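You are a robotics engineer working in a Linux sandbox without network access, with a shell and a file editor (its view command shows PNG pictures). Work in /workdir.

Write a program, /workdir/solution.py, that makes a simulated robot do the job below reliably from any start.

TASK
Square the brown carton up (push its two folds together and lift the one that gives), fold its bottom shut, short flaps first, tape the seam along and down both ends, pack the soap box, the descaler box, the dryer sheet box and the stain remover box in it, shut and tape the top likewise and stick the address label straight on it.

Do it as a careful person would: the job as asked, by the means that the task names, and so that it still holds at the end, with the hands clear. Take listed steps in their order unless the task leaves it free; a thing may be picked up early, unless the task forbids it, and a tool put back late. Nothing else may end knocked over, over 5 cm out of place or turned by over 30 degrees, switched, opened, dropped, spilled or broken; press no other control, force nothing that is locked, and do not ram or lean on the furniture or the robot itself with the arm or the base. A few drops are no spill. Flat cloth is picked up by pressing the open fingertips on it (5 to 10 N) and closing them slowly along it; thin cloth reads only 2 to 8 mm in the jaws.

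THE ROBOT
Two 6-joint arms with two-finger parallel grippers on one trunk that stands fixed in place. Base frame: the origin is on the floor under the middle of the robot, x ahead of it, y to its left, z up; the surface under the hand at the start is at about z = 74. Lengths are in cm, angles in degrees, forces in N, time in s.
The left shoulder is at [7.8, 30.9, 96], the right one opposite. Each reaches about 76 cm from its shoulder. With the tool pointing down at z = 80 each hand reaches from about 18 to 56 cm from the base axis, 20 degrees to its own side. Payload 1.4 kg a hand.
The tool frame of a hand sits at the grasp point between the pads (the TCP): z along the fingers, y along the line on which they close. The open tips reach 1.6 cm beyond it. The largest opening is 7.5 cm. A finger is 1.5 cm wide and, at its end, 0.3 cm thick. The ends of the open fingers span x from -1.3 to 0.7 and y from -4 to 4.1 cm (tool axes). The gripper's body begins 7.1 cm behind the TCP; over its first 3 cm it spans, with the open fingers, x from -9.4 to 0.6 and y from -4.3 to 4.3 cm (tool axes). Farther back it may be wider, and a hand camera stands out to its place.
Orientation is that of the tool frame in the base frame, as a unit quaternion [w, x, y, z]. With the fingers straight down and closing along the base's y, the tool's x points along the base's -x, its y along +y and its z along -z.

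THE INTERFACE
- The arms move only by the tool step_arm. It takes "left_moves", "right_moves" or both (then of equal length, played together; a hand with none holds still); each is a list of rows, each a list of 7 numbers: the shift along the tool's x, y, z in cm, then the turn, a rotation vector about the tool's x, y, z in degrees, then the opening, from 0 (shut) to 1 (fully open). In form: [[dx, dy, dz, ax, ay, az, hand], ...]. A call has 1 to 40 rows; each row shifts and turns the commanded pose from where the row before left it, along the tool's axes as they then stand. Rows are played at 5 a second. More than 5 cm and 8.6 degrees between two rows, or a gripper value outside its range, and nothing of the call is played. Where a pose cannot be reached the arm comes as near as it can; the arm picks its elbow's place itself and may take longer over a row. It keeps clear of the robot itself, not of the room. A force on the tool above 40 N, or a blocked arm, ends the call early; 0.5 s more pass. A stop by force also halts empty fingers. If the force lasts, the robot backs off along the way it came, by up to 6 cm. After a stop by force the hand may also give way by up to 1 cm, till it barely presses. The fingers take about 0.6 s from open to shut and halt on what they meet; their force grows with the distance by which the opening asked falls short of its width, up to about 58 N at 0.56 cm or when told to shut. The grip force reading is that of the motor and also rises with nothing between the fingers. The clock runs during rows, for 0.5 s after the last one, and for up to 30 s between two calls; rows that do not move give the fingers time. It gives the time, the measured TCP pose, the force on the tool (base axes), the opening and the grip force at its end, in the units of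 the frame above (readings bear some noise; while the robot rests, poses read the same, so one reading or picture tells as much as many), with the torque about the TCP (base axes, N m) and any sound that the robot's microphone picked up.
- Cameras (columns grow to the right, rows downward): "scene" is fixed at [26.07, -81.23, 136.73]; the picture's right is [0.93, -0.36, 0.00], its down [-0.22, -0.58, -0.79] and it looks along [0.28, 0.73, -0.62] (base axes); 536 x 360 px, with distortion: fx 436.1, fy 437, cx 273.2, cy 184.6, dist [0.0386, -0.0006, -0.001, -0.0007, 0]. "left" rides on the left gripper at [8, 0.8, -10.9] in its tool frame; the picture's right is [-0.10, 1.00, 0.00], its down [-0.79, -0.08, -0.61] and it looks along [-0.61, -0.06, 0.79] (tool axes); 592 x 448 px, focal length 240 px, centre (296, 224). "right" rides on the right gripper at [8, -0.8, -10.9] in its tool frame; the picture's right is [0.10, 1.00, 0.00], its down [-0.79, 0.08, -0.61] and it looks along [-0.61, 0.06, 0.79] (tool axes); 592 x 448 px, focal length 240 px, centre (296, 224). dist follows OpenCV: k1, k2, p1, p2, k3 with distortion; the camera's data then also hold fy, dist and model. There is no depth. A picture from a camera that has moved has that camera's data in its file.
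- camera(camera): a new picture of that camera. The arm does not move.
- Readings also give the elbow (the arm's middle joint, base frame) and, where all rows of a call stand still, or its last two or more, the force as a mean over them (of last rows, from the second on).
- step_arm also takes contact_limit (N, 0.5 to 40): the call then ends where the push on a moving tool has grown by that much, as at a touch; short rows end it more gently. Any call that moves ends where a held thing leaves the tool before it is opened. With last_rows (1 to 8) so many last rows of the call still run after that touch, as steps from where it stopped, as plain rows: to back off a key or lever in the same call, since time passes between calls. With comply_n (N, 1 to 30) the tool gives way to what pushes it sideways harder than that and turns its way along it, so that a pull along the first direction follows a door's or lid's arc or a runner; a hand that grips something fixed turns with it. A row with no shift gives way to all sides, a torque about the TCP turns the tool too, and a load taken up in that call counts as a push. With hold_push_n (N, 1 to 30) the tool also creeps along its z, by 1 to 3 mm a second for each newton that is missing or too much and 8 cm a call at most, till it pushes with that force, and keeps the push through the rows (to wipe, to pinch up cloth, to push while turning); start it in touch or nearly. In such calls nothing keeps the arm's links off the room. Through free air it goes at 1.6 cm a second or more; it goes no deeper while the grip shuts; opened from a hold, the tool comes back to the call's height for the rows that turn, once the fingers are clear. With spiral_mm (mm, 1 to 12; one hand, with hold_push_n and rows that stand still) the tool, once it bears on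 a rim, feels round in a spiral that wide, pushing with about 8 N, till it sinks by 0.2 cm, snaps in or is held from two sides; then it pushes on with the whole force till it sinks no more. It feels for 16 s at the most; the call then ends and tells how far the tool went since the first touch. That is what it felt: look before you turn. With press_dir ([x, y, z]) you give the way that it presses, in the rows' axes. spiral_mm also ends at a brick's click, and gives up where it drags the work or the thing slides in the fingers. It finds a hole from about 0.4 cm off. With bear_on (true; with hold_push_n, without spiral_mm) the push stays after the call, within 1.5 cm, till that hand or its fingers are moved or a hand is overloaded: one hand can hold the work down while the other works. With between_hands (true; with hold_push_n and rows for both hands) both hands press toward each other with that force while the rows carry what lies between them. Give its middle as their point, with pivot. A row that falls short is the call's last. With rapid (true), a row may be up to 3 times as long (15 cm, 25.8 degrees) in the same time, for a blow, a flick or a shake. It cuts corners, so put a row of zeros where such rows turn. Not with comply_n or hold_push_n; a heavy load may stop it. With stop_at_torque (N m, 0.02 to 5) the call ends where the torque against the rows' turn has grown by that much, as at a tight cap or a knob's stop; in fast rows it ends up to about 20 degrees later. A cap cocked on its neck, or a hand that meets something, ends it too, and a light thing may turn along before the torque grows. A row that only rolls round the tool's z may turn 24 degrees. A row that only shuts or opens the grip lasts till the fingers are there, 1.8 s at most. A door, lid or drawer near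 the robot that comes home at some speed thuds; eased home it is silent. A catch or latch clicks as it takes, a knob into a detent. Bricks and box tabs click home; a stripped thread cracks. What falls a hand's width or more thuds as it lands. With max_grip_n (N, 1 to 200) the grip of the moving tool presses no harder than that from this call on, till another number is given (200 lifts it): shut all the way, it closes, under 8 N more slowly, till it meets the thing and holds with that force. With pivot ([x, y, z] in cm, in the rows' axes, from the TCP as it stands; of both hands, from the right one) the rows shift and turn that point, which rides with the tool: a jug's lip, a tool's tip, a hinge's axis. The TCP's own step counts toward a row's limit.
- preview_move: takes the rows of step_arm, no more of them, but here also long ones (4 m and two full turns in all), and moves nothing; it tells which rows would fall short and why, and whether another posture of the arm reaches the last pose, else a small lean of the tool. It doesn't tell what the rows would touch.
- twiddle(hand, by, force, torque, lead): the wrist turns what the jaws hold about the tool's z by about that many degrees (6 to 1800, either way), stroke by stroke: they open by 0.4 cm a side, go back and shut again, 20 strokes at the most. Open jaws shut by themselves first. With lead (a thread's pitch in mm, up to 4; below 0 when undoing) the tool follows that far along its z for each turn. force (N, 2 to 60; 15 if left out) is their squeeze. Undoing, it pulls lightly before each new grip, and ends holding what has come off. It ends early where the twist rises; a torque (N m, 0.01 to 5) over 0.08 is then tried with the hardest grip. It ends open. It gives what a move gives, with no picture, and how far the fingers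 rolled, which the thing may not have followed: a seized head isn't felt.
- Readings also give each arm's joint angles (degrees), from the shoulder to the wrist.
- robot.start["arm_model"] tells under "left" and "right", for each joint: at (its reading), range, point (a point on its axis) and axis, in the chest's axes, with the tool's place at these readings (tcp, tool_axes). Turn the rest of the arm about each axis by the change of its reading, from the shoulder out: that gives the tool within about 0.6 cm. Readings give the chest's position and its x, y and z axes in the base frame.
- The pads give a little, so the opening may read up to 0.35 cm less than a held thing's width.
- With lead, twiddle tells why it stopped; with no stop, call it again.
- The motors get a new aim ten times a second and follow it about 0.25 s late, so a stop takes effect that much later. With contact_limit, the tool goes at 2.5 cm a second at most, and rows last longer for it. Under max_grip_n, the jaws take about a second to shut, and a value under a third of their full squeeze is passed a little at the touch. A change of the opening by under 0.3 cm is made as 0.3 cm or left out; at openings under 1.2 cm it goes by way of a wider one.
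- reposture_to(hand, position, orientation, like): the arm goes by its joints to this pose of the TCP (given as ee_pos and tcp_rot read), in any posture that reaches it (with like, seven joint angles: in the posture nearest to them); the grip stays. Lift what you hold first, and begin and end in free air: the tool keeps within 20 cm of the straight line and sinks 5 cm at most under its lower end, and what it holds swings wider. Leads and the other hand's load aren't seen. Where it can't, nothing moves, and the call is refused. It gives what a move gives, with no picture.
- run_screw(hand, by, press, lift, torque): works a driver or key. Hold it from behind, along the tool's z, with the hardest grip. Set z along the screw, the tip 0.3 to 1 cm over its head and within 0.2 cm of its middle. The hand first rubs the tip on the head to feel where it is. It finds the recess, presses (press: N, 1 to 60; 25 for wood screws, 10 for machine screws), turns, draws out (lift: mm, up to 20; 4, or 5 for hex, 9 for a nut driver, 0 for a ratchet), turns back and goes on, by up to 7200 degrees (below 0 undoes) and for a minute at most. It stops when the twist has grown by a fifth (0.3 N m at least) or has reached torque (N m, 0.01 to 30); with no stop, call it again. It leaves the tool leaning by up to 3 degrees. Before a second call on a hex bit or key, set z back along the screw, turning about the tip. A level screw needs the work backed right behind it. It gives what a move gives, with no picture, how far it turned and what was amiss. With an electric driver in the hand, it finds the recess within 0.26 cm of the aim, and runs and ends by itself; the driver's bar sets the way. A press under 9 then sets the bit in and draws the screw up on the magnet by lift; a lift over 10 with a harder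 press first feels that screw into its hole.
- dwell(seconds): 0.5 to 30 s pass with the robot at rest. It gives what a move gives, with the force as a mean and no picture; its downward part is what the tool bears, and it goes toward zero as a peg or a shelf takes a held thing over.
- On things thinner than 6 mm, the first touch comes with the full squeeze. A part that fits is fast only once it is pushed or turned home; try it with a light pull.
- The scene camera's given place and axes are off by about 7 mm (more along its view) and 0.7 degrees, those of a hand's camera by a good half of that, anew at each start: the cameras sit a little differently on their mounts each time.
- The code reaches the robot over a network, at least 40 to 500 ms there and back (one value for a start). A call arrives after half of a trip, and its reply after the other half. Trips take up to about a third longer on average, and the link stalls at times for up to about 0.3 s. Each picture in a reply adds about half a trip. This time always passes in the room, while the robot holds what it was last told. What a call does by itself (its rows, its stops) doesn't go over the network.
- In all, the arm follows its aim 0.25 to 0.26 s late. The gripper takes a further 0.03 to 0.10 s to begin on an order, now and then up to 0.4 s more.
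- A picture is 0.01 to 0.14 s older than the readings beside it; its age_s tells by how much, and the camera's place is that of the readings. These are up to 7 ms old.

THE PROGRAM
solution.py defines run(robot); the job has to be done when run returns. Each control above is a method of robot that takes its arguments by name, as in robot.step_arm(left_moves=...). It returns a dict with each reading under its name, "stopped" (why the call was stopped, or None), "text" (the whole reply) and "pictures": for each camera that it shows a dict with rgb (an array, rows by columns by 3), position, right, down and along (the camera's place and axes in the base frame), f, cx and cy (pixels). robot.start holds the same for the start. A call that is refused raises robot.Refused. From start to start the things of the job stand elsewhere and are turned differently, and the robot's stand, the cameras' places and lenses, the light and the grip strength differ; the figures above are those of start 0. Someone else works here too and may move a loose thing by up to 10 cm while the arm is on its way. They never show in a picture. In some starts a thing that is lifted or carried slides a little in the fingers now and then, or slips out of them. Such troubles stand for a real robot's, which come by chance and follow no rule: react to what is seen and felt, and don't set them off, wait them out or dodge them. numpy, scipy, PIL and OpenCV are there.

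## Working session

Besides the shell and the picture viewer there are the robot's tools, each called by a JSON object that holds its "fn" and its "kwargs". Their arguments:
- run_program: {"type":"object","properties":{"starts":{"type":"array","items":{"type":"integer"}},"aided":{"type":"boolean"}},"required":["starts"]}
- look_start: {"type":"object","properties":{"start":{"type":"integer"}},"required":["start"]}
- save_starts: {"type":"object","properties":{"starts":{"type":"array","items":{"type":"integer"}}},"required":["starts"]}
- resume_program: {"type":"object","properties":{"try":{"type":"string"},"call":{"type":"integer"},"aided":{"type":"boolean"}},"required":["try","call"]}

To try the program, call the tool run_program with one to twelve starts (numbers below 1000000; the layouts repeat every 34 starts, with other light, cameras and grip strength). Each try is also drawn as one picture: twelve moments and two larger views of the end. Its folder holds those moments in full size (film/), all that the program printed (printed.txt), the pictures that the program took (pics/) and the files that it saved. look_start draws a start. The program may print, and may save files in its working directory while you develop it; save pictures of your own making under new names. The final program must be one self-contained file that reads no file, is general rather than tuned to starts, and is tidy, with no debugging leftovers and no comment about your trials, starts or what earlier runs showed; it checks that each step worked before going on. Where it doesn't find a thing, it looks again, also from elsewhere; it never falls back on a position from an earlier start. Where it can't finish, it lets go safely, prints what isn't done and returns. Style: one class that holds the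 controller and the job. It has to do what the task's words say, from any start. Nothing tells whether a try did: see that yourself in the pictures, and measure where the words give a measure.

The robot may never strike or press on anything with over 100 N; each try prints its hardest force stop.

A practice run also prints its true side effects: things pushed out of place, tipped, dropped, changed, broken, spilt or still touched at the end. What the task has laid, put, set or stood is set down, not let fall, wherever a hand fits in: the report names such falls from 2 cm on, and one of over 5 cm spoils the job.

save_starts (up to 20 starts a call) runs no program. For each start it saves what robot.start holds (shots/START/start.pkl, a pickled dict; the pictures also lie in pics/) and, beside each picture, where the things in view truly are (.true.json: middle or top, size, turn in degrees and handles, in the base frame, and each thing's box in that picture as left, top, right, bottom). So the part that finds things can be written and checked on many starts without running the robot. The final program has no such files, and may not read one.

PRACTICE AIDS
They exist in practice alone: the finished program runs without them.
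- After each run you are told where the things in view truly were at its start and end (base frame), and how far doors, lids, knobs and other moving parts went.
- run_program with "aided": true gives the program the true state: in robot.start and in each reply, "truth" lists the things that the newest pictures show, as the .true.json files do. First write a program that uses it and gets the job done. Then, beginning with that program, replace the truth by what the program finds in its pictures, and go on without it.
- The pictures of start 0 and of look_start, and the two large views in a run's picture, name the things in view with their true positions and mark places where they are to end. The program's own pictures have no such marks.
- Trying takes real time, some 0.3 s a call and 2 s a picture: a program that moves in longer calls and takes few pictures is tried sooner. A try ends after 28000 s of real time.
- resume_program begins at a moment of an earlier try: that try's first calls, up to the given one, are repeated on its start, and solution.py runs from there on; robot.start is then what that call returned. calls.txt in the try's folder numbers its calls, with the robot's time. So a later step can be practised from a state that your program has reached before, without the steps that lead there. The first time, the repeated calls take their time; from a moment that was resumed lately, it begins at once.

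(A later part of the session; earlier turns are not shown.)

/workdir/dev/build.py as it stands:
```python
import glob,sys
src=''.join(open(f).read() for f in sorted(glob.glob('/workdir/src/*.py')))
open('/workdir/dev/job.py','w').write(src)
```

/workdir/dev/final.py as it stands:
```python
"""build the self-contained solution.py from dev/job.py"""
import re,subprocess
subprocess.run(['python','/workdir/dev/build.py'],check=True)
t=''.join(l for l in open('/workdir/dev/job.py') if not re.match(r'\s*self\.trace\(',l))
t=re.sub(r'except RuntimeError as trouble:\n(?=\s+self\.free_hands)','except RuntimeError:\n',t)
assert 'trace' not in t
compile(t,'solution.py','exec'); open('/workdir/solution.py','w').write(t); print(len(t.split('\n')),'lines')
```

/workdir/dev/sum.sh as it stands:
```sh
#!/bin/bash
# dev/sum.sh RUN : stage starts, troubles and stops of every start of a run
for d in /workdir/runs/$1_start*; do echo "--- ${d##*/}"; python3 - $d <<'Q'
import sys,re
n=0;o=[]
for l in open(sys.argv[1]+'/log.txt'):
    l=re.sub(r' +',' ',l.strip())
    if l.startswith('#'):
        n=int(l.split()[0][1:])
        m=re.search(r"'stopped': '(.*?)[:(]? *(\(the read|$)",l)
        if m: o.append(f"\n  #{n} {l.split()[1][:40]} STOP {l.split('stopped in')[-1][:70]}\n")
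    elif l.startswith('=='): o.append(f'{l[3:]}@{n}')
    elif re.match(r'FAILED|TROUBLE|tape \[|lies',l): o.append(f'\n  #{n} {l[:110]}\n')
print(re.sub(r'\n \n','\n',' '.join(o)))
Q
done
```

{"fn": "run_program", "kwargs": {"starts": [408,412,415,417,420,424,425,428,438,439,440,441], "aided": true}}

```text
start 408: the program ran to its end; ended at 1227 s after 602 calls; force stops 0; side effects: none; picture: runs/102_start408/film.png
truly, at the start (base frame, cm): brown carton middle [52.2, -19.9, 74.2], turned -90.0 degrees; soap box middle [41.6, 1.5, 75.6], turned 46.0 degrees; brown carton inside top [47.8, -19.9, 81.8], turned -90.0 degrees; descaler box middle [49.3, 18.7, 76.1], turned -100.0 degrees; dryer sheet box middle [51.9, 5.2, 75.8], turned -90.0 degrees; stain remover box middle [53.4, -5.3, 75.8], turned 174.0 degrees; address label middle [62.2, 14.0, 81.5], turned -75.0 degrees; brown carton front bottom flap middle [43.3, -19.9, 74.2], turned to 0.0 degrees (shut 90.0, open 0.0); brown carton left bottom flap middle [43.7, -16.9, 74.8], turned to 0.0 degrees (shut 90.0, open 0.0); pump housing middle [42.5, 41.0, 77.2], turned -90.0 degrees; brown carton back bottom flap middle [43.4, -34.9, 75.1], turned to 0.0 degrees (shut 90.0, open 0.0); brown carton right bottom flap middle [43.8, -37.9, 74.4], turned to -0.0 degrees (shut 90.0, open 0.0); brown carton left wall middle [52.2, -16.9, 74.8], turned to 2.0 degrees (shut 90.0, open 0.0); brown carton back wall middle [52.3, -34.9, 75.1], turned to 178.0 degrees (shut 90.0, open 0.0); brown carton right wall middle [52.3, -37.9, 74.4], turned to 2.0 degrees (shut 90.0, open 0.0); pump gasket middle [49.9, 61.0, 81.3], turned -90.0 degrees
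truly, at the end (base frame, cm): brown carton middle [47.6, -15.5, 79.2], turned -53.0 degrees; address label middle [38.8, -21.7, 84.5], turned -143.0 degrees; brown carton back wall middle [35.1, -24.5, 79.2], turned to 88.5 degrees (shut 90.0, open 0.0); brown carton back top flap middle [38.2, -22.2, 84.3], turned to 90.2 degrees (shut 90.0, open 0.0); brown carton right wall middle [47.8, -28.5, 79.2], turned to 91.5 degrees (shut 90.0, open 0.0)
truly, parts that move: brown carton front bottom flap turns from 90 (shut) to 0 (open) degrees: 0 at the start, -1.4 to 90.3 on the way, 90.1 at the end; brown carton left bottom flap turns from 90 (shut) to 0 (open) degrees: 0 at the start, 0 to 133 on the way, 89.7 at the end; brown carton back bottom flap turns from 90 (shut) to 0 (open) degrees: 0 at the start, -2.3 to 90.3 on the way, 90.1 at the end; brown carton right bottom flap turns from 90 (shut) to 0 (open) degrees: -0 at the start, -0 to 112.8 on the way, 89.8 at the end; brown carton left wall turns from 90 (shut) to 0 (open) degrees: 2 at the start, 2 to 135 on the way, 91.5 at the end; brown carton back wall turns from 90 (shut) to 0 (open) degrees: 178 at the start, 45 to 178 on the way, 88.5 at the end; brown carton right wall turns from 90 (shut) to 0 (open) degrees: 2 at the start, 2 to 135 on the way, 91.5 at the end; brown carton right top flap turns from 90 (shut) to 0 (open) degrees: -0 at the start, -0 to 121.6 on the way, 89.9 at the end

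start 412: the program ran to its end; ended at 1154 s after 584 calls; force stops 0; side effects: none; picture: runs/102_start412/film.png
truly, at the start (base frame, cm): brown carton middle [43.9, -8.8, 74.2], turned -110.0 degrees; soap box middle [39.7, 9.1, 75.6], turned -115.0 degrees; brown carton inside top [39.7, -7.3, 81.8], turned -110.0 degrees; descaler box middle [31.6, 24.0, 76.1], turned -61.0 degrees; dryer sheet box middle [43.8, 24.2, 75.8], turned 146.0 degrees; stain remover box middle [60.3, 6.7, 75.8], turned -17.0 degrees; address label middle [57.3, 17.7, 81.5], turned -91.0 degrees; brown carton front bottom flap middle [35.5, -5.8, 74.2], turned to 0.0 degrees (shut 90.0, open 0.0); brown carton left bottom flap middle [36.9, -3.1, 74.8], turned to 0.0 degrees (shut 90.0, open 0.0); brown carton back bottom flap middle [30.4, -19.9, 75.1], turned to 0.0 degrees (shut 90.0, open 0.0); brown carton left wall middle [44.9, -6.0, 74.8], turned to 2.0 degrees (shut 90.0, open 0.0); brown carton right bottom flap middle [29.8, -22.9, 74.4], turned to -0.0 degrees (shut 90.0, open 0.0); brown carton back wall middle [38.8, -22.9, 75.1], turned to 178.0 degrees (shut 90.0, open 0.0); brown carton right wall middle [37.7, -25.8, 74.4], turned to 2.0 degrees (shut 90.0, open 0.0); brown carton left top flap middle [52.9, -8.9, 74.8], turned to 0.0 degrees (shut 90.0, open 0.0); brown carton front top flap middle [52.2, -11.9, 74.2], turned to 0.0 degrees (shut 90.0, open 0.0)
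truly, at the end (base frame, cm): brown carton middle [47.3, -15.4, 79.2], turned -52.0 degrees; address label middle [39.4, -22.7, 84.6], turned -143.0 degrees; pump housing middle [37.5, 46.0, 77.2], turned -90.0 degrees; pump gasket middle [44.9, 66.0, 81.3], turned -90.0 degrees; scrap tray middle [49.4, 47.0, 75.2], turned -90.0 degrees; red tape gun middle [46.0, -47.8, 76.9], turned 5.0 degrees; brown carton back wall middle [35.2, -24.8, 79.2], turned to 90.6 degrees (shut 90.0, open 0.0); brown carton back top flap middle [38.3, -22.5, 84.3], turned to 90.2 degrees (shut 90.0, open 0.0); brown carton right top flap middle [45.5, -25.5, 83.9], turned to 89.9 degrees (shut 90.0, open 0.0); brown carton right wall middle [47.8, -28.6, 79.2], turned to 89.4 degrees (shut 90.0, open 0.0)
truly, parts that move: brown carton front bottom flap turns from 90 (shut) to 0 (open) degrees: 0 at the start, -0.1 to 90.3 on the way, 90.1 at the end; brown carton left bottom flap turns from 90 (shut) to 0 (open) degrees: 0 at the start, -0.1 to 126.8 on the way, 89.7 at the end; brown carton back bottom flap turns from 90 (shut) to 0 (open) degrees: 0 at the start, -4 to 90.3 on the way, 90 at the end; brown carton left wall turns from 90 (shut) to 0 (open) degrees: 2 at the start, 2 to 135 on the way, 89.4 at the end; brown carton right bottom flap turns from 90 (shut) to 0 (open) degrees: -0 at the start, -0 to 117.9 on the way, 89.8 at the end; brown carton back wall turns from 90 (shut) to 0 (open) degrees: 178 at the start, 45 to 178 on the way, 90.6 at the end; brown carton right wall turns from 90 (shut) to 0 (open) degrees: 2 at the start, 2 to 135 on the way, 89.4 at the end; brown carton left top flap turns from 90 (shut) to 0 (open) degrees: 0 at the start, 0 to 130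 on the way, 89.9 at the end

start 415: the program ran to its end; ended at 1164 s after 605 calls; force stops 1, the hardest at 40 N; side effects: soap box was let fall 2 cm into its place; picture: runs/102_start415/film.png
truly, at the start (base frame, cm): brown carton middle [37.4, -11.5, 74.2], turned -90.0 degrees; soap box middle [35.1, 4.5, 75.6], turned -27.0 degrees; brown carton inside top [32.9, -11.5, 81.8], turned -90.0 degrees; descaler box middle [23.8, 4.6, 76.1], turned -94.0 degrees; dryer sheet box middle [41.5, 18.4, 75.8], turned -179.0 degrees; stain remover box middle [54.8, -13.0, 75.8], turned 73.0 degrees; address label middle [51.9, 15.5, 81.5], turned -90.0 degrees; pump housing middle [32.5, 46.0, 77.2], turned -90.0 degrees; brown carton left bottom flap middle [28.9, -8.5, 74.8], turned to 0.0 degrees (shut 90.0, open 0.0); brown carton front bottom flap middle [28.5, -11.5, 74.2], turned to 0.0 degrees (shut 90.0, open 0.0); brown carton left wall middle [37.4, -8.5, 74.8], turned to 2.0 degrees (shut 90.0, open 0.0); brown carton back bottom flap middle [28.5, -26.5, 75.1], turned to 0.0 degrees (shut 90.0, open 0.0); scrap tray middle [44.4, 47.0, 75.2], turned -90.0 degrees; brown carton back wall middle [37.4, -26.5, 75.1], turned to 178.0 degrees (shut 90.0, open 0.0); pump gasket middle [39.9, 66.0, 81.3], turned -90.0 degrees; brown carton right bottom flap middle [28.9, -29.5, 74.4], turned to -0.0 degrees (shut 90.0, open 0.0)
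truly, at the end (base frame, cm): brown carton middle [47.7, -14.7, 79.2], turned -52.0 degrees; address label middle [39.5, -21.4, 84.5], turned -143.0 degrees; pump housing middle [32.5, 46.0, 77.2], turned -90.0 degrees; pump gasket middle [39.9, 66.0, 81.3], turned -90.0 degrees; scrap tray middle [44.4, 47.0, 75.2], turned -90.0 degrees; red tape gun middle [41.9, -51.5, 76.9], turned 9.0 degrees; brown carton back wall middle [35.6, -24.1, 79.2], turned to 90.3 degrees (shut 90.0, open 0.0); brown carton back top flap middle [38.6, -21.8, 84.3], turned to 90.2 degrees (shut 90.0, open 0.0); brown carton right top flap middle [45.8, -24.8, 83.9], turned to 89.9 degrees (shut 90.0, open 0.0); brown carton right wall middle [48.2, -27.8, 79.2], turned to 89.7 degrees (shut 90.0, open 0.0)
truly, parts that move: brown carton left bottom flap turns from 90 (shut) to 0 (open) degrees: 0 at the start, -0.1 to 132.9 on the way, 89.9 at the end; brown carton front bottom flap turns from 90 (shut) to 0 (open) degrees: 0 at the start, 0 to 90.3 on the way, 90 at the end; brown carton left wall turns from 90 (shut) to 0 (open) degrees: 2 at the start, 2 to 135 on the way, 89.7 at the end; brown carton back bottom flap turns from 90 (shut) to 0 (open) degrees: 0 at the start, -2.1 to 90.3 on the way, 90.1 at the end; brown carton back wall turns from 90 (shut) to 0 (open) degrees: 178 at the start, 45 to 178 on the way, 90.3 at the end; brown carton right bottom flap turns from 90 (shut) to 0 (open) degrees: -0 at the start, -0 to 120.8 on the way, 89.8 at the end; brown carton right wall turns from 90 (shut) to 0 (open) degrees: 2 at the start, 2 to 135 on the way, 89.7 at the end; brown carton right top flap turns from 90 (shut) to 0 (open) degrees: -0 at the start, -0 to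 117.5 on the way, 89.9 at the end

start 417: the program ran to its end; ended at 1201 s after 606 calls; force stops 0; side effects: none; picture: runs/102_start417/film.png
truly, at the start (base frame, cm): brown carton middle [45.9, -12.0, 74.2], turned -68.0 degrees; soap box middle [47.8, 6.8, 75.6], turned 13.0 degrees; brown carton inside top [41.8, -13.7, 81.8], turned -68.0 degrees; descaler box middle [43.4, 22.3, 76.1], turned 71.0 degrees; dryer sheet box middle [51.6, 28.0, 75.8], turned 92.0 degrees; stain remover box middle [64.0, 2.1, 75.8], turned 178.0 degrees; address label middle [70.2, 17.1, 81.5], turned -79.0 degrees; brown carton left bottom flap middle [36.9, -12.5, 74.8], turned to 0.0 degrees (shut 90.0, open 0.0); brown carton front bottom flap middle [37.7, -15.4, 74.2], turned to 0.0 degrees (shut 90.0, open 0.0); brown carton left wall middle [44.7, -9.2, 74.8], turned to 2.0 degrees (shut 90.0, open 0.0); brown carton back bottom flap middle [43.4, -29.3, 75.1], turned to 0.0 degrees (shut 90.0, open 0.0); pump housing middle [47.5, 46.0, 77.2], turned -90.0 degrees; brown carton left top flap middle [52.6, -6.0, 74.8], turned to 0.0 degrees (shut 90.0, open 0.0); brown carton front top flap middle [54.1, -8.6, 74.2], turned to 0.0 degrees (shut 90.0, open 0.0); brown carton back wall middle [51.6, -25.9, 75.1], turned to 178.0 degrees (shut 90.0, open 0.0); brown carton right bottom flap middle [44.9, -31.9, 74.4], turned to -0.0 degrees (shut 90.0, open 0.0)
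truly, at the end (base frame, cm): brown carton middle [50.1, -14.1, 79.2], turned -51.0 degrees; address label middle [42.1, -20.1, 84.5], turned -142.0 degrees; pump housing middle [47.5, 46.0, 77.2], turned -90.0 degrees; pump gasket middle [54.9, 66.0, 81.3], turned -90.0 degrees; brown carton back wall middle [37.9, -23.5, 79.2], turned to 88.9 degrees (shut 90.0, open 0.0); brown carton back top flap middle [40.9, -21.1, 84.3], turned to 90.2 degrees (shut 90.0, open 0.0); brown carton right top flap middle [48.4, -24.1, 83.9], turned to 89.9 degrees (shut 90.0, open 0.0); scrap tray middle [59.4, 47.0, 75.2], turned -90.0 degrees; brown carton right wall middle [50.7, -27.2, 79.2], turned to 91.1 degrees (shut 90.0, open 0.0)
truly, parts that move: brown carton left bottom flap turns from 90 (shut) to 0 (open) degrees: 0 at the start, -0.3 to 127.7 on the way, 89.7 at the end; brown carton front bottom flap turns from 90 (shut) to 0 (open) degrees: 0 at the start, -1.4 to 90.3 on the way, 90.1 at the end; brown carton left wall turns from 90 (shut) to 0 (open) degrees: 2 at the start, 2 to 135 on the way, 91.1 at the end; brown carton back bottom flap turns from 90 (shut) to 0 (open) degrees: 0 at the start, -2.5 to 90.3 on the way, 90.1 at the end; brown carton left top flap turns from 90 (shut) to 0 (open) degrees: 0 at the start, -2.3 to 124.3 on the way, 89.9 at the end; brown carton front top flap turns from 90 (shut) to 0 (open) degrees: 0 at the start, -5.1 to 90.3 on the way, 90.2 at the end; brown carton back wall turns from 90 (shut) to 0 (open) degrees: 178 at the start, 45 to 178 on the way, 88.9 at the end; brown carton right bottom flap turns from 90 (shut) to 0 (open) degrees: -0 at the start, -1 to 118.3 on the way, 89.8 at the end

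start 420: the program ran to its end; ended at 1145 s after 592 calls; force stops 0; side effects: none; picture: runs/102_start420/film.png
truly, at the start (base frame, cm): brown carton middle [52.4, -21.5, 74.2], turned -90.0 degrees; soap box middle [44.9, -3.5, 75.6], turned -2.0 degrees; brown carton inside top [47.9, -21.5, 81.8], turned -90.0 degrees; descaler box middle [48.1, 14.3, 76.1], turned 3.0 degrees; dryer sheet box middle [54.8, 2.3, 75.8], turned -74.0 degrees; stain remover box middle [72.5, -8.1, 75.8], turned -169.0 degrees; address label middle [66.9, 5.5, 81.5], turned -90.0 degrees; brown carton left bottom flap middle [43.9, -18.5, 74.8], turned to 0.0 degrees (shut 90.0, open 0.0); brown carton front bottom flap middle [43.5, -21.5, 74.2], turned to 0.0 degrees (shut 90.0, open 0.0); brown carton back bottom flap middle [43.5, -36.5, 75.1], turned to 0.0 degrees (shut 90.0, open 0.0); brown carton left wall middle [52.4, -18.5, 74.8], turned to 2.0 degrees (shut 90.0, open 0.0); brown carton right bottom flap middle [43.9, -39.5, 74.4], turned to -0.0 degrees (shut 90.0, open 0.0); brown carton back wall middle [52.4, -36.5, 75.1], turned to 178.0 degrees (shut 90.0, open 0.0); brown carton right wall middle [52.4, -39.5, 74.4], turned to 2.0 degrees (shut 90.0, open 0.0); brown carton left top flap middle [60.9, -18.5, 74.8], turned to 0.0 degrees (shut 90.0, open 0.0); brown carton front top flap middle [61.3, -21.5, 74.2], turned to 0.0 degrees (shut 90.0, open 0.0)
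truly, at the end (base frame, cm): brown carton middle [49.1, -14.4, 79.2], turned -53.0 degrees; address label middle [40.4, -20.1, 84.5], turned -144.0 degrees; pump housing middle [47.5, 36.0, 77.2], turned -90.0 degrees; pump gasket middle [54.9, 56.0, 81.3], turned -90.0 degrees; brown carton back wall middle [36.6, -23.3, 79.2], turned to 88.7 degrees (shut 90.0, open 0.0); brown carton back top flap middle [39.7, -21.0, 84.3], turned to 90.2 degrees (shut 90.0, open 0.0); scrap tray middle [59.4, 37.0, 75.2], turned -90.0 degrees; brown carton right top flap middle [47.0, -24.3, 83.9], turned to 89.9 degrees (shut 90.0, open 0.0); brown carton right wall middle [49.2, -27.5, 79.2], turned to 91.3 degrees (shut 90.0, open 0.0)
truly, parts that move: brown carton left bottom flap turns from 90 (shut) to 0 (open) degrees: 0 at the start, 0 to 126.5 on the way, 89.8 at the end; brown carton front bottom flap turns from 90 (shut) to 0 (open) degrees: 0 at the start, -0.5 to 90.3 on the way, 90 at the end; brown carton back bottom flap turns from 90 (shut) to 0 (open) degrees: 0 at the start, -3.1 to 90.3 on the way, 90 at the end; brown carton left wall turns from 90 (shut) to 0 (open) degrees: 2 at the start, 2 to 135 on the way, 91.3 at the end; brown carton right bottom flap turns from 90 (shut) to 0 (open) degrees: -0 at the start, -0 to 119.1 on the way, 89.8 at the end; brown carton back wall turns from 90 (shut) to 0 (open) degrees: 178 at the start, 45 to 178 on the way, 88.7 at the end; brown carton right wall turns from 90 (shut) to 0 (open) degrees: 2 at the start, 2 to 135 on the way, 91.3 at the end; brown carton left top flap turns from 90 (shut) to 0 (open) degrees: 0 at the start, -1.2 to 130 on the way, 89.9 at the end

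start 424: the program ran to its end; ended at 1110 s after 580 calls; force stops 0; side effects: none; picture: runs/102_start424/film.png
truly, at the start (base frame, cm): brown carton middle [44.5, -6.7, 74.2], turned -117.0 degrees; soap box middle [42.7, 13.0, 75.6], turned 82.0 degrees; brown carton inside top [40.5, -4.7, 81.8], turned -117.0 degrees; descaler box middle [38.8, 26.7, 76.1], turned 29.0 degrees; dryer sheet box middle [59.1, 9.3, 75.8], turned 103.0 degrees; stain remover box middle [63.9, -8.3, 75.8], turned -77.0 degrees; address label middle [50.2, 27.6, 81.5], turned -104.0 degrees; brown carton back bottom flap middle [29.8, -16.0, 75.1], turned to 0.0 degrees (shut 90.0, open 0.0); brown carton right bottom flap middle [28.8, -18.9, 74.4], turned to -0.0 degrees (shut 90.0, open 0.0); brown carton back wall middle [37.7, -20.1, 75.1], turned to 178.0 degrees (shut 90.0, open 0.0); brown carton front bottom flap middle [36.6, -2.7, 74.2], turned to 0.0 degrees (shut 90.0, open 0.0); brown carton right wall middle [36.3, -22.8, 74.4], turned to 2.0 degrees (shut 90.0, open 0.0); brown carton left bottom flap middle [38.3, -0.2, 74.8], turned to 0.0 degrees (shut 90.0, open 0.0); pump housing middle [37.5, 51.0, 77.2], turned -90.0 degrees; brown carton left wall middle [45.9, -4.0, 74.8], turned to 2.0 degrees (shut 90.0, open 0.0); brown carton back top flap middle [45.6, -24.1, 75.1], turned to 0.0 degrees (shut 90.0, open 0.0)
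truly, at the end (base frame, cm): brown carton middle [46.8, -15.5, 79.2], turned -54.0 degrees; address label middle [37.7, -21.7, 84.5], turned -144.0 degrees; brown carton back wall middle [34.3, -24.5, 79.2], turned to 90.2 degrees (shut 90.0, open 0.0); brown carton back top flap middle [37.4, -22.2, 84.3], turned to 90.2 degrees (shut 90.0, open 0.0); red tape gun middle [50.3, -44.6, 76.9], turned 24.0 degrees; brown carton right wall middle [46.8, -28.7, 79.2], turned to 89.8 degrees (shut 90.0, open 0.0)
truly, parts that move: brown carton back bottom flap turns from 90 (shut) to 0 (open) degrees: 0 at the start, -2.4 to 90.3 on the way, 90 at the end; brown carton right bottom flap turns from 90 (shut) to 0 (open) degrees: -0 at the start, -0 to 117.3 on the way, 89.8 at the end; brown carton back wall turns from 90 (shut) to 0 (open) degrees: 178 at the start, 45 to 178 on the way, 90.2 at the end; brown carton front bottom flap turns from 90 (shut) to 0 (open) degrees: 0 at the start, 0 to 90.3 on the way, 90.1 at the end; brown carton right wall turns from 90 (shut) to 0 (open) degrees: 2 at the start, 2 to 135 on the way, 89.8 at the end; brown carton left bottom flap turns from 90 (shut) to 0 (open) degrees: 0 at the start, -0.1 to 131.2 on the way, 89.7 at the end; brown carton left wall turns from 90 (shut) to 0 (open) degrees: 2 at the start, 2 to 135 on the way, 89.8 at the end; brown carton back top flap turns from 90 (shut) to 0 (open) degrees: 0 at the start, -3.5 to 90.3 on the way, 90.2 at the end

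start 425: the program ran to its end; ended at 710 s after 506 calls; force stops 0; side effects: none; picture: runs/102_start425/film.png
truly, at the start (base frame, cm): brown carton middle [44.3, -14.4, 74.2], turned -84.0 degrees; soap box middle [36.7, 5.4, 75.6], turned 15.0 degrees; brown carton inside top [39.9, -14.8, 81.8], turned -84.0 degrees; descaler box middle [41.0, 15.3, 76.1], turned 126.0 degrees; dryer sheet box middle [57.0, 16.0, 75.8], turned 83.0 degrees; stain remover box middle [52.6, 3.5, 75.8], turned -176.0 degrees; address label middle [66.2, 10.4, 81.5], turned -78.0 degrees; brown carton left bottom flap middle [35.6, -12.2, 74.8], turned to 0.0 degrees (shut 90.0, open 0.0); brown carton front bottom flap middle [35.5, -15.3, 74.2], turned to 0.0 degrees (shut 90.0, open 0.0); brown carton left wall middle [44.0, -11.4, 74.8], turned to 2.0 degrees (shut 90.0, open 0.0); brown carton back bottom flap middle [36.9, -30.2, 75.1], turned to 0.0 degrees (shut 90.0, open 0.0); brown carton left top flap middle [52.5, -10.6, 74.8], turned to 0.0 degrees (shut 90.0, open 0.0); brown carton back wall middle [45.8, -29.3, 75.1], turned to 178.0 degrees (shut 90.0, open 0.0); brown carton right bottom flap middle [37.6, -33.1, 74.4], turned to -0.0 degrees (shut 90.0, open 0.0); brown carton front top flap middle [53.2, -13.5, 74.2], turned to 0.0 degrees (shut 90.0, open 0.0); brown carton right wall middle [46.1, -32.3, 74.4], turned to 2.0 degrees (shut 90.0, open 0.0)
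truly, at the end (base frame, cm): brown carton middle [38.2, -26.0, 86.6], turned -50.0 degrees; soap box middle [45.3, 25.4, 75.6], turned -31.0 degrees; descaler box middle [41.0, 15.3, 76.1], turned 126.0 degrees; brown carton front bottom flap middle [40.5, -24.1, 94.0], turned to 52.4 degrees (shut 90.0, open 0.0); brown carton left bottom flap middle [39.6, -15.8, 91.5], turned to 87.3 degrees (shut 90.0, open 0.0); brown carton back bottom flap middle [47.6, -18.0, 94.1], turned to 51.8 degrees (shut 90.0, open 0.0); brown carton right bottom flap middle [48.5, -26.3, 91.5], turned to 87.3 degrees (shut 90.0, open 0.0); brown carton left wall middle [37.1, -12.9, 86.6], turned to 90.2 degrees (shut 90.0, open 0.0); brown carton right wall middle [51.0, -29.1, 86.6], turned to 90.2 degrees (shut 90.0, open 0.0); brown carton back wall middle [49.9, -16.0, 86.6], turned to 89.8 degrees (shut 90.0, open 0.0); brown carton front top flap middle [38.3, -26.0, 77.8], turned to 1.4 degrees (shut 90.0, open 0.0); brown carton left top flap middle [37.2, -12.9, 78.2], turned to 1.0 degrees (shut 90.0, open 0.0); brown carton right top flap middle [50.9, -29.1, 78.2], turned to 1.3 degrees (shut 90.0, open 0.0); brown carton back top flap middle [49.9, -16.0, 77.8], turned to -0.9 degrees (shut 90.0, open 0.0)
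truly, parts that move: brown carton left bottom flap turns from 90 (shut) to 0 (open) degrees: 0 at the start, -0.1 to 125.5 on the way, 87.3 at the end; brown carton front bottom flap turns from 90 (shut) to 0 (open) degrees: 0 at the start, -0.4 to 90.3 on the way, 52.4 at the end; brown carton left wall turns from 90 (shut) to 0 (open) degrees: 2 at the start, 2 to 135 on the way, 90.2 at the end; brown carton back bottom flap turns from 90 (shut) to 0 (open) degrees: 0 at the start, -2.3 to 88.8 on the way, 51.8 at the end; brown carton left top flap turns from 90 (shut) to 0 (open) degrees: 0 at the start, 0 to 1.4 on the way, 1 at the end; brown carton back wall turns from 90 (shut) to 0 (open) degrees: 178 at the start, 45 to 178 on the way, 89.8 at the end; brown carton right bottom flap turns from 90 (shut) to 0 (open) degrees: -0 at the start, -0 to 114.6 on the way, 87.3 at the end; brown carton front top flap turns from 90 (shut) to 0 (open) degrees: 0 at the start, -0.4 to 3.3 on the way, 1.4 at the end
FAILED tape the tape does not cover the seam and both ends

start 428: the program ran to its end; ended at 1547 s after 737 calls; force stops 0; side effects: none; picture: runs/102_start428/film.png
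truly, at the start (base frame, cm): brown carton middle [43.0, -24.9, 74.2], turned -98.0 degrees; soap box middle [33.8, -4.4, 75.6], turned -31.0 degrees; brown carton inside top [38.6, -24.3, 81.8], turned -98.0 degrees; descaler box middle [33.6, 15.4, 76.1], turned 103.0 degrees; dryer sheet box middle [48.1, 2.7, 75.8], turned 94.0 degrees; stain remover box middle [61.2, -13.8, 75.8], turned 135.0 degrees; address label middle [58.6, 8.4, 81.5], turned -81.0 degrees; pump housing middle [37.5, 36.0, 77.2], turned -90.0 degrees; brown carton left bottom flap middle [35.0, -20.8, 74.8], turned to 0.0 degrees (shut 90.0, open 0.0); brown carton front bottom flap middle [34.2, -23.7, 74.2], turned to 0.0 degrees (shut 90.0, open 0.0); pump gasket middle [44.9, 56.0, 81.3], turned -90.0 degrees; brown carton left wall middle [43.5, -21.9, 74.8], turned to 2.0 degrees (shut 90.0, open 0.0); brown carton back bottom flap middle [32.2, -38.6, 75.1], turned to 0.0 degrees (shut 90.0, open 0.0); scrap tray middle [49.4, 37.0, 75.2], turned -90.0 degrees; brown carton back wall middle [41.0, -39.8, 75.1], turned to 178.0 degrees (shut 90.0, open 0.0); brown carton left top flap middle [51.9, -23.1, 74.8], turned to 0.0 degrees (shut 90.0, open 0.0)
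truly, at the end (base frame, cm): brown carton middle [47.4, -14.7, 79.2], turned -52.0 degrees; address label middle [39.1, -21.4, 84.5], turned -143.0 degrees; brown carton back wall middle [35.4, -24.2, 79.2], turned to 90.1 degrees (shut 90.0, open 0.0); brown carton back top flap middle [38.4, -21.8, 84.3], turned to 90.2 degrees (shut 90.0, open 0.0); red tape gun middle [52.1, -59.4, 76.9], turned 4.0 degrees; brown carton right wall middle [48.0, -27.9, 79.2], turned to 89.9 degrees (shut 90.0, open 0.0)
truly, parts that move: brown carton left bottom flap turns from 90 (shut) to 0 (open) degrees: 0 at the start, -0.1 to 123.2 on the way, 89.8 at the end; brown carton front bottom flap turns from 90 (shut) to 0 (open) degrees: 0 at the start, -0.2 to 90.3 on the way, 90.1 at the end; brown carton left wall turns from 90 (shut) to 0 (open) degrees: 2 at the start, 2 to 135 on the way, 89.9 at the end; brown carton back bottom flap turns from 90 (shut) to 0 (open) degrees: 0 at the start, -2.3 to 90.3 on the way, 90 at the end; brown carton back wall turns from 90 (shut) to 0 (open) degrees: 178 at the start, 45 to 178 on the way, 90.1 at the end; brown carton left top flap turns from 90 (shut) to 0 (open) degrees: 0 at the start, -3.2 to 130 on the way, 89.9 at the end; brown carton back top flap turns from 90 (shut) to 0 (open) degrees: 0 at the start, -3.5 to 90.3 on the way, 90.2 at the end; brown carton front top flap turns from 90 (shut) to 0 (open) degrees: 0 at the start, -2 to 90.3 on the way, 90.2 at the end

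start 438: the program ran to its end; ended at 1155 s after 576 calls; force stops 0; side effects: none; picture: runs/102_start438/film.png
truly, at the start (base frame, cm): brown carton middle [49.3, -17.2, 74.2], turned -83.0 degrees; soap box middle [42.0, 21.1, 75.6], turned 101.0 degrees; brown carton inside top [44.9, -17.8, 81.8], turned -83.0 degrees; descaler box middle [36.3, -1.3, 76.1], turned -130.0 degrees; dryer sheet box middle [47.5, 7.6, 75.8], turned 154.0 degrees; stain remover box middle [68.0, -3.0, 75.8], turned -156.0 degrees; address label middle [63.0, 11.2, 81.5], turned -117.0 degrees; pump housing middle [42.5, 41.0, 77.2], turned -90.0 degrees; brown carton left bottom flap middle [40.5, -15.3, 74.8], turned to 0.0 degrees (shut 90.0, open 0.0); brown carton front bottom flap middle [40.5, -18.3, 74.2], turned to 0.0 degrees (shut 90.0, open 0.0); pump gasket middle [49.9, 61.0, 81.3], turned -90.0 degrees; brown carton back bottom flap middle [42.4, -33.2, 75.1], turned to 0.0 degrees (shut 90.0, open 0.0); brown carton left wall middle [48.9, -14.2, 74.8], turned to 2.0 degrees (shut 90.0, open 0.0); brown carton back wall middle [51.2, -32.1, 75.1], turned to 178.0 degrees (shut 90.0, open 0.0); scrap tray middle [54.4, 42.0, 75.2], turned -90.0 degrees; brown carton left top flap middle [57.3, -13.2, 74.8], turned to 0.0 degrees (shut 90.0, open 0.0)
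truly, at the end (base frame, cm): brown carton middle [48.5, -15.5, 79.2], turned -53.0 degrees; address label middle [39.9, -21.8, 84.5], turned -143.0 degrees; pump housing middle [42.5, 41.0, 77.2], turned -90.0 degrees; pump gasket middle [49.9, 61.0, 81.3], turned -90.0 degrees; brown carton back wall middle [36.2, -24.7, 79.2], turned to 89.6 degrees (shut 90.0, open 0.0); scrap tray middle [54.4, 42.0, 75.2], turned -90.0 degrees; brown carton back top flap middle [39.2, -22.4, 84.3], turned to 90.2 degrees (shut 90.0, open 0.0); brown carton right wall middle [48.8, -28.6, 79.2], turned to 90.4 degrees (shut 90.0, open 0.0)
truly, parts that move: brown carton left bottom flap turns from 90 (shut) to 0 (open) degrees: 0 at the start, -0.1 to 129.7 on the way, 89.9 at the end; brown carton front bottom flap turns from 90 (shut) to 0 (open) degrees: 0 at the start, -0.9 to 90.3 on the way, 90.2 at the end; brown carton back bottom flap turns from 90 (shut) to 0 (open) degrees: 0 at the start, -2.3 to 90.3 on the way, 90.2 at the end; brown carton left wall turns from 90 (shut) to 0 (open) degrees: 2 at the start, 2 to 135 on the way, 90.4 at the end; brown carton back wall turns from 90 (shut) to 0 (open) degrees: 178 at the start, 45 to 178 on the way, 89.6 at the end; brown carton left top flap turns from 90 (shut) to 0 (open) degrees: 0 at the start, 0 to 130 on the way, 89.9 at the end; brown carton back top flap turns from 90 (shut) to 0 (open) degrees: 0 at the start, -4.1 to 90.3 on the way, 90.2 at the end; brown carton front top flap turns from 90 (shut) to 0 (open) degrees: 0 at the start, -3.5 to 90.3 on the way, 90.2 at the end

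start 439: the program ran to its end; ended at 1164 s after 605 calls; force stops 0; side effects: none; picture: runs/102_start439/film.png
truly, at the start (base frame, cm): brown carton middle [31.0, -11.8, 74.2], turned -89.0 degrees; soap box middle [30.9, 27.6, 75.6], turned 11.0 degrees; brown carton inside top [26.5, -11.8, 81.8], turned -89.0 degrees; descaler box middle [44.2, 21.8, 76.1], turned 0.0 degrees; dryer sheet box middle [36.7, 6.1, 75.8], turned 80.0 degrees; stain remover box middle [52.7, -1.2, 75.8], turned 115.0 degrees; address label middle [56.0, 17.1, 81.5], turned -91.0 degrees; brown carton left wall middle [31.0, -8.8, 74.8], turned to 2.0 degrees (shut 90.0, open 0.0); brown carton left bottom flap middle [22.5, -8.8, 74.8], turned to 0.0 degrees (shut 90.0, open 0.0); brown carton front bottom flap middle [22.1, -11.9, 74.2], turned to 0.0 degrees (shut 90.0, open 0.0); brown carton left top flap middle [39.4, -8.7, 74.8], turned to 0.0 degrees (shut 90.0, open 0.0); brown carton front top flap middle [39.9, -11.7, 74.2], turned to 0.0 degrees (shut 90.0, open 0.0); brown carton back wall middle [31.1, -26.8, 75.1], turned to 178.0 degrees (shut 90.0, open 0.0); brown carton back bottom flap middle [22.2, -26.8, 75.1], turned to 0.0 degrees (shut 90.0, open 0.0); brown carton back top flap middle [40.0, -26.7, 75.1], turned to 0.0 degrees (shut 90.0, open 0.0); label feeder middle [58.6, 17.1, 77.7], turned -91.0 degrees
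truly, at the end (base frame, cm): brown carton middle [46.4, -15.3, 79.2], turned -53.0 degrees; address label middle [38.1, -21.8, 84.5], turned -143.0 degrees; pump housing middle [32.5, 46.0, 77.2], turned -90.0 degrees; pump gasket middle [39.9, 66.0, 81.3], turned -90.0 degrees; scrap tray middle [44.4, 47.0, 75.2], turned -90.0 degrees; red tape gun middle [39.7, -46.3, 76.9], turned 0.0 degrees; brown carton back wall middle [34.1, -24.6, 79.2], turned to 90.2 degrees (shut 90.0, open 0.0); brown carton back top flap middle [37.2, -22.3, 84.3], turned to 90.2 degrees (shut 90.0, open 0.0); brown carton right top flap middle [44.4, -25.5, 83.9], turned to 89.9 degrees (shut 90.0, open 0.0); brown carton right wall middle [46.7, -28.5, 79.2], turned to 89.8 degrees (shut 90.0, open 0.0)
truly, parts that move: brown carton left wall turns from 90 (shut) to 0 (open) degrees: 2 at the start, 2 to 135 on the way, 89.8 at the end; brown carton left bottom flap turns from 90 (shut) to 0 (open) degrees: 0 at the start, -0.1 to 122.5 on the way, 89.8 at the end; brown carton front bottom flap turns from 90 (shut) to 0 (open) degrees: 0 at the start, -1.4 to 90.3 on the way, 90.2 at the end; brown carton left top flap turns from 90 (shut) to 0 (open) degrees: 0 at the start, 0 to 128.2 on the way, 89.9 at the end; brown carton front top flap turns from 90 (shut) to 0 (open) degrees: 0 at the start, -2.4 to 90.3 on the way, 90.2 at the end; brown carton back wall turns from 90 (shut) to 0 (open) degrees: 178 at the start, 45 to 178 on the way, 90.2 at the end; brown carton back bottom flap turns from 90 (shut) to 0 (open) degrees: 0 at the start, -2.2 to 90.3 on the way, 90 at the end; brown carton back top flap turns from 90 (shut) to 0 (open) degrees: 0 at the start, -2.7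 to 90.3 on the way, 90.2 at the end

start 440: the program ran to its end; ended at 1106 s after 586 calls; force stops 0; side effects: none; picture: runs/102_start440/film.png
truly, at the start (base frame, cm): brown carton middle [47.4, -11.5, 74.2], turned -90.0 degrees; soap box middle [38.8, 24.2, 75.6], turned 113.0 degrees; brown carton inside top [42.9, -11.5, 81.8], turned -90.0 degrees; descaler box middle [38.0, 10.7, 76.1], turned -46.0 degrees; dryer sheet box middle [52.2, 19.1, 75.8], turned 152.0 degrees; stain remover box middle [63.8, -1.0, 75.8], turned 73.0 degrees; address label middle [61.9, 15.5, 81.5], turned -90.0 degrees; brown carton left bottom flap middle [38.9, -8.5, 74.8], turned to 0.0 degrees (shut 90.0, open 0.0); brown carton front bottom flap middle [38.5, -11.5, 74.2], turned to 0.0 degrees (shut 90.0, open 0.0); pump housing middle [42.5, 46.0, 77.2], turned -90.0 degrees; brown carton left wall middle [47.4, -8.5, 74.8], turned to 2.0 degrees (shut 90.0, open 0.0); brown carton back bottom flap middle [38.5, -26.5, 75.1], turned to 0.0 degrees (shut 90.0, open 0.0); brown carton right bottom flap middle [38.9, -29.5, 74.4], turned to -0.0 degrees (shut 90.0, open 0.0); brown carton back wall middle [47.4, -26.5, 75.1], turned to 178.0 degrees (shut 90.0, open 0.0); scrap tray middle [54.4, 47.0, 75.2], turned -90.0 degrees; brown carton left top flap middle [55.9, -8.5, 74.8], turned to 0.0 degrees (shut 90.0, open 0.0)
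truly, at the end (base frame, cm): brown carton middle [48.4, -14.6, 79.2], turned -52.0 degrees; address label middle [40.3, -21.3, 84.5], turned -142.0 degrees; pump housing middle [42.5, 46.0, 77.2], turned -90.0 degrees; pump gasket middle [49.9, 66.0, 81.3], turned -90.0 degrees; brown carton back wall middle [36.3, -24.0, 79.2], turned to 89.5 degrees (shut 90.0, open 0.0); scrap tray middle [54.4, 47.0, 75.2], turned -90.0 degrees; brown carton back top flap middle [39.3, -21.6, 84.3], turned to 90.2 degrees (shut 90.0, open 0.0); red tape gun middle [53.1, -50.8, 76.9], turned 9.0 degrees; brown carton right top flap middle [46.6, -24.7, 83.9], turned to 89.9 degrees (shut 90.0, open 0.0); brown carton right wall middle [48.9, -27.7, 79.2], turned to 90.5 degrees (shut 90.0, open 0.0)
truly, parts that move: brown carton left bottom flap turns from 90 (shut) to 0 (open) degrees: 0 at the start, -0.1 to 132.8 on the way, 89.7 at the end; brown carton front bottom flap turns from 90 (shut) to 0 (open) degrees: 0 at the start, -1.5 to 90.3 on the way, 90 at the end; brown carton left wall turns from 90 (shut) to 0 (open) degrees: 2 at the start, 2 to 135 on the way, 90.5 at the end; brown carton back bottom flap turns from 90 (shut) to 0 (open) degrees: 0 at the start, -1.8 to 90 on the way, 90 at the end; brown carton right bottom flap turns from 90 (shut) to 0 (open) degrees: -0 at the start, -0 to 117.8 on the way, 89.7 at the end; brown carton back wall turns from 90 (shut) to 0 (open) degrees: 178 at the start, 45 to 178 on the way, 89.5 at the end; brown carton left top flap turns from 90 (shut) to 0 (open) degrees: 0 at the start, 0 to 130 on the way, 89.9 at the end; brown carton right wall turns from 90 (shut) to 0 (open) degrees: 2 at the start, 2 to 135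 on the way, 90.5 at the end

start 441: the program ran to its end; ended at 1201 s after 578 calls; force stops 0; side effects: none; picture: runs/102_start441/film.png
truly, at the start (base frame, cm): brown carton middle [38.1, -14.6, 74.2], turned -102.0 degrees; soap box middle [42.1, 15.2, 75.6], turned 97.0 degrees; brown carton inside top [33.8, -13.7, 81.8], turned -102.0 degrees; descaler box middle [32.3, 5.1, 76.1], turned -165.0 degrees; dryer sheet box middle [29.9, 23.3, 75.8], turned 62.0 degrees; stain remover box middle [45.6, 2.4, 75.8], turned -145.0 degrees; address label middle [55.0, 18.1, 81.5], turned -87.0 degrees; brown carton left bottom flap middle [30.5, -9.9, 74.8], turned to 0.0 degrees (shut 90.0, open 0.0); brown carton front bottom flap middle [29.5, -12.8, 74.2], turned to 0.0 degrees (shut 90.0, open 0.0); brown carton left wall middle [38.8, -11.6, 74.8], turned to 2.0 degrees (shut 90.0, open 0.0); pump housing middle [32.5, 46.0, 77.2], turned -90.0 degrees; brown carton back bottom flap middle [26.4, -27.4, 75.1], turned to 0.0 degrees (shut 90.0, open 0.0); brown carton back wall middle [35.1, -29.3, 75.1], turned to 178.0 degrees (shut 90.0, open 0.0); brown carton left top flap middle [47.1, -13.4, 74.8], turned to 0.0 degrees (shut 90.0, open 0.0); brown carton front top flap middle [46.8, -16.4, 74.2], turned to 0.0 degrees (shut 90.0, open 0.0); brown carton back top flap middle [43.8, -31.1, 75.1], turned to 0.0 degrees (shut 90.0, open 0.0)
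truly, at the end (base frame, cm): brown carton middle [48.2, -16.5, 79.2], turned -54.0 degrees; address label middle [39.6, -22.4, 84.5], turned -143.0 degrees; scrap tray middle [44.4, 47.0, 75.2], turned -90.0 degrees; brown carton back wall middle [35.7, -25.4, 79.2], turned to 89.3 degrees (shut 90.0, open 0.0); red tape gun middle [50.7, -52.2, 76.9], turned 1.0 degrees; brown carton back top flap middle [38.8, -23.1, 84.3], turned to 90.2 degrees (shut 90.0, open 0.0); brown carton right wall middle [48.3, -29.6, 79.2], turned to 90.7 degrees (shut 90.0, open 0.0)
truly, parts that move: brown carton left bottom flap turns from 90 (shut) to 0 (open) degrees: 0 at the start, -0.1 to 125.9 on the way, 89.9 at the end; brown carton front bottom flap turns from 90 (shut) to 0 (open) degrees: 0 at the start, -0.9 to 90.3 on the way, 90.1 at the end; brown carton left wall turns from 90 (shut) to 0 (open) degrees: 2 at the start, 2 to 135 on the way, 90.7 at the end; brown carton back bottom flap turns from 90 (shut) to 0 (open) degrees: 0 at the start, -4.9 to 90.3 on the way, 90 at the end; brown carton back wall turns from 90 (shut) to 0 (open) degrees: 178 at the start, 45 to 178 on the way, 89.3 at the end; brown carton left top flap turns from 90 (shut) to 0 (open) degrees: 0 at the start, 0 to 127.9 on the way, 89.9 at the end; brown carton front top flap turns from 90 (shut) to 0 (open) degrees: 0 at the start, -4 to 90.3 on the way, 90.2 at the end; brown carton back top flap turns from 90 (shut) to 0 (open) degrees: 0 at the start, -2.7 to 90.3 on the way, 90.2 at the end
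```

```bash
cd /workdir && python dev/final.py && cp solution.py tmp/sol_102.py; dev/sum.sh 102 | grep -v -E "^ *#[0-9]+ (lies|tape \[whole True|tape \[1\. 1\.\])" | sed -E 's/(survey|clear_space|bring_to_work_spot|turn_for_taping|fold_near_flap|shut_far_flap|nothing)@[0-9]+ ?//g' | cut -c1-150 | grep -E "^---|#" | head -80
```

```text
2213 lines
--- 102_start408
--- 102_start412
--- 102_start415
  #43 open_tube:1159/square_up:1063 STOP  row 9 (left h
--- 102_start417
--- 102_start420
--- 102_start424
--- 102_start425
  #193 roll:1717/tape_seam:1784/tape:1755 STOP  row 11 (right hand)': 'the held thing left the tool
  #196 TROUBLE the right hand lost what it held
  #223 tape [0.1 0. ] bare [0.9 1. ]
  #227 tape [0.1 0. ] bare [0.9 1. ]
  #253 TROUBLE the tape gun was not found
  #281 tape [0.1 0. ] bare [0.9 1. ]
  #285 tape [0.1 0. ] bare [0.9 1. ]
  #311 TROUBLE the tape gun was not found
  #339 tape [0.2 0. ] bare [0.8 1. ]
  #343 tape [0.2 0. ] bare [0.8 1. ]
  #369 TROUBLE the tape gun was not found
  #397 tape [0.1 0. ] bare [0.9 1. ]
  #401 tape [0.1 0. ] bare [0.9 1. ]
  #408 TROUBLE the tape gun is out of reach
  #435 tape [0.1 0. ] bare [0.9 1. ]
  #439 tape [0.1 0. ] bare [0.9 1. ]
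  #439 TROUBLE the tape gun is out of reach
  #467 tape [0.2 0. ] bare [0.8 1. ]
  #471 tape [0.1 0. ] bare [0.9 1. ]
  #471 TROUBLE the tape gun is out of reach
  #499 tape [0.1 0. ] bare [0.9 1. ]
  #503 tape [0.1 0. ] bare [0.9 1. ]
  #503 FAILED tape the tape does not cover the seam and both ends
--- 102_start428
  #611 tape [whole False
--- 102_start438
--- 102_start439
--- 102_start440
  #342 travel:636/set_down:1976/move_box:1972/f STOP  row 7 (left hand)': 'the held thing left the tool; the commanded pose
  #344 TROUBLE the left hand lost what it held
--- 102_start441
```

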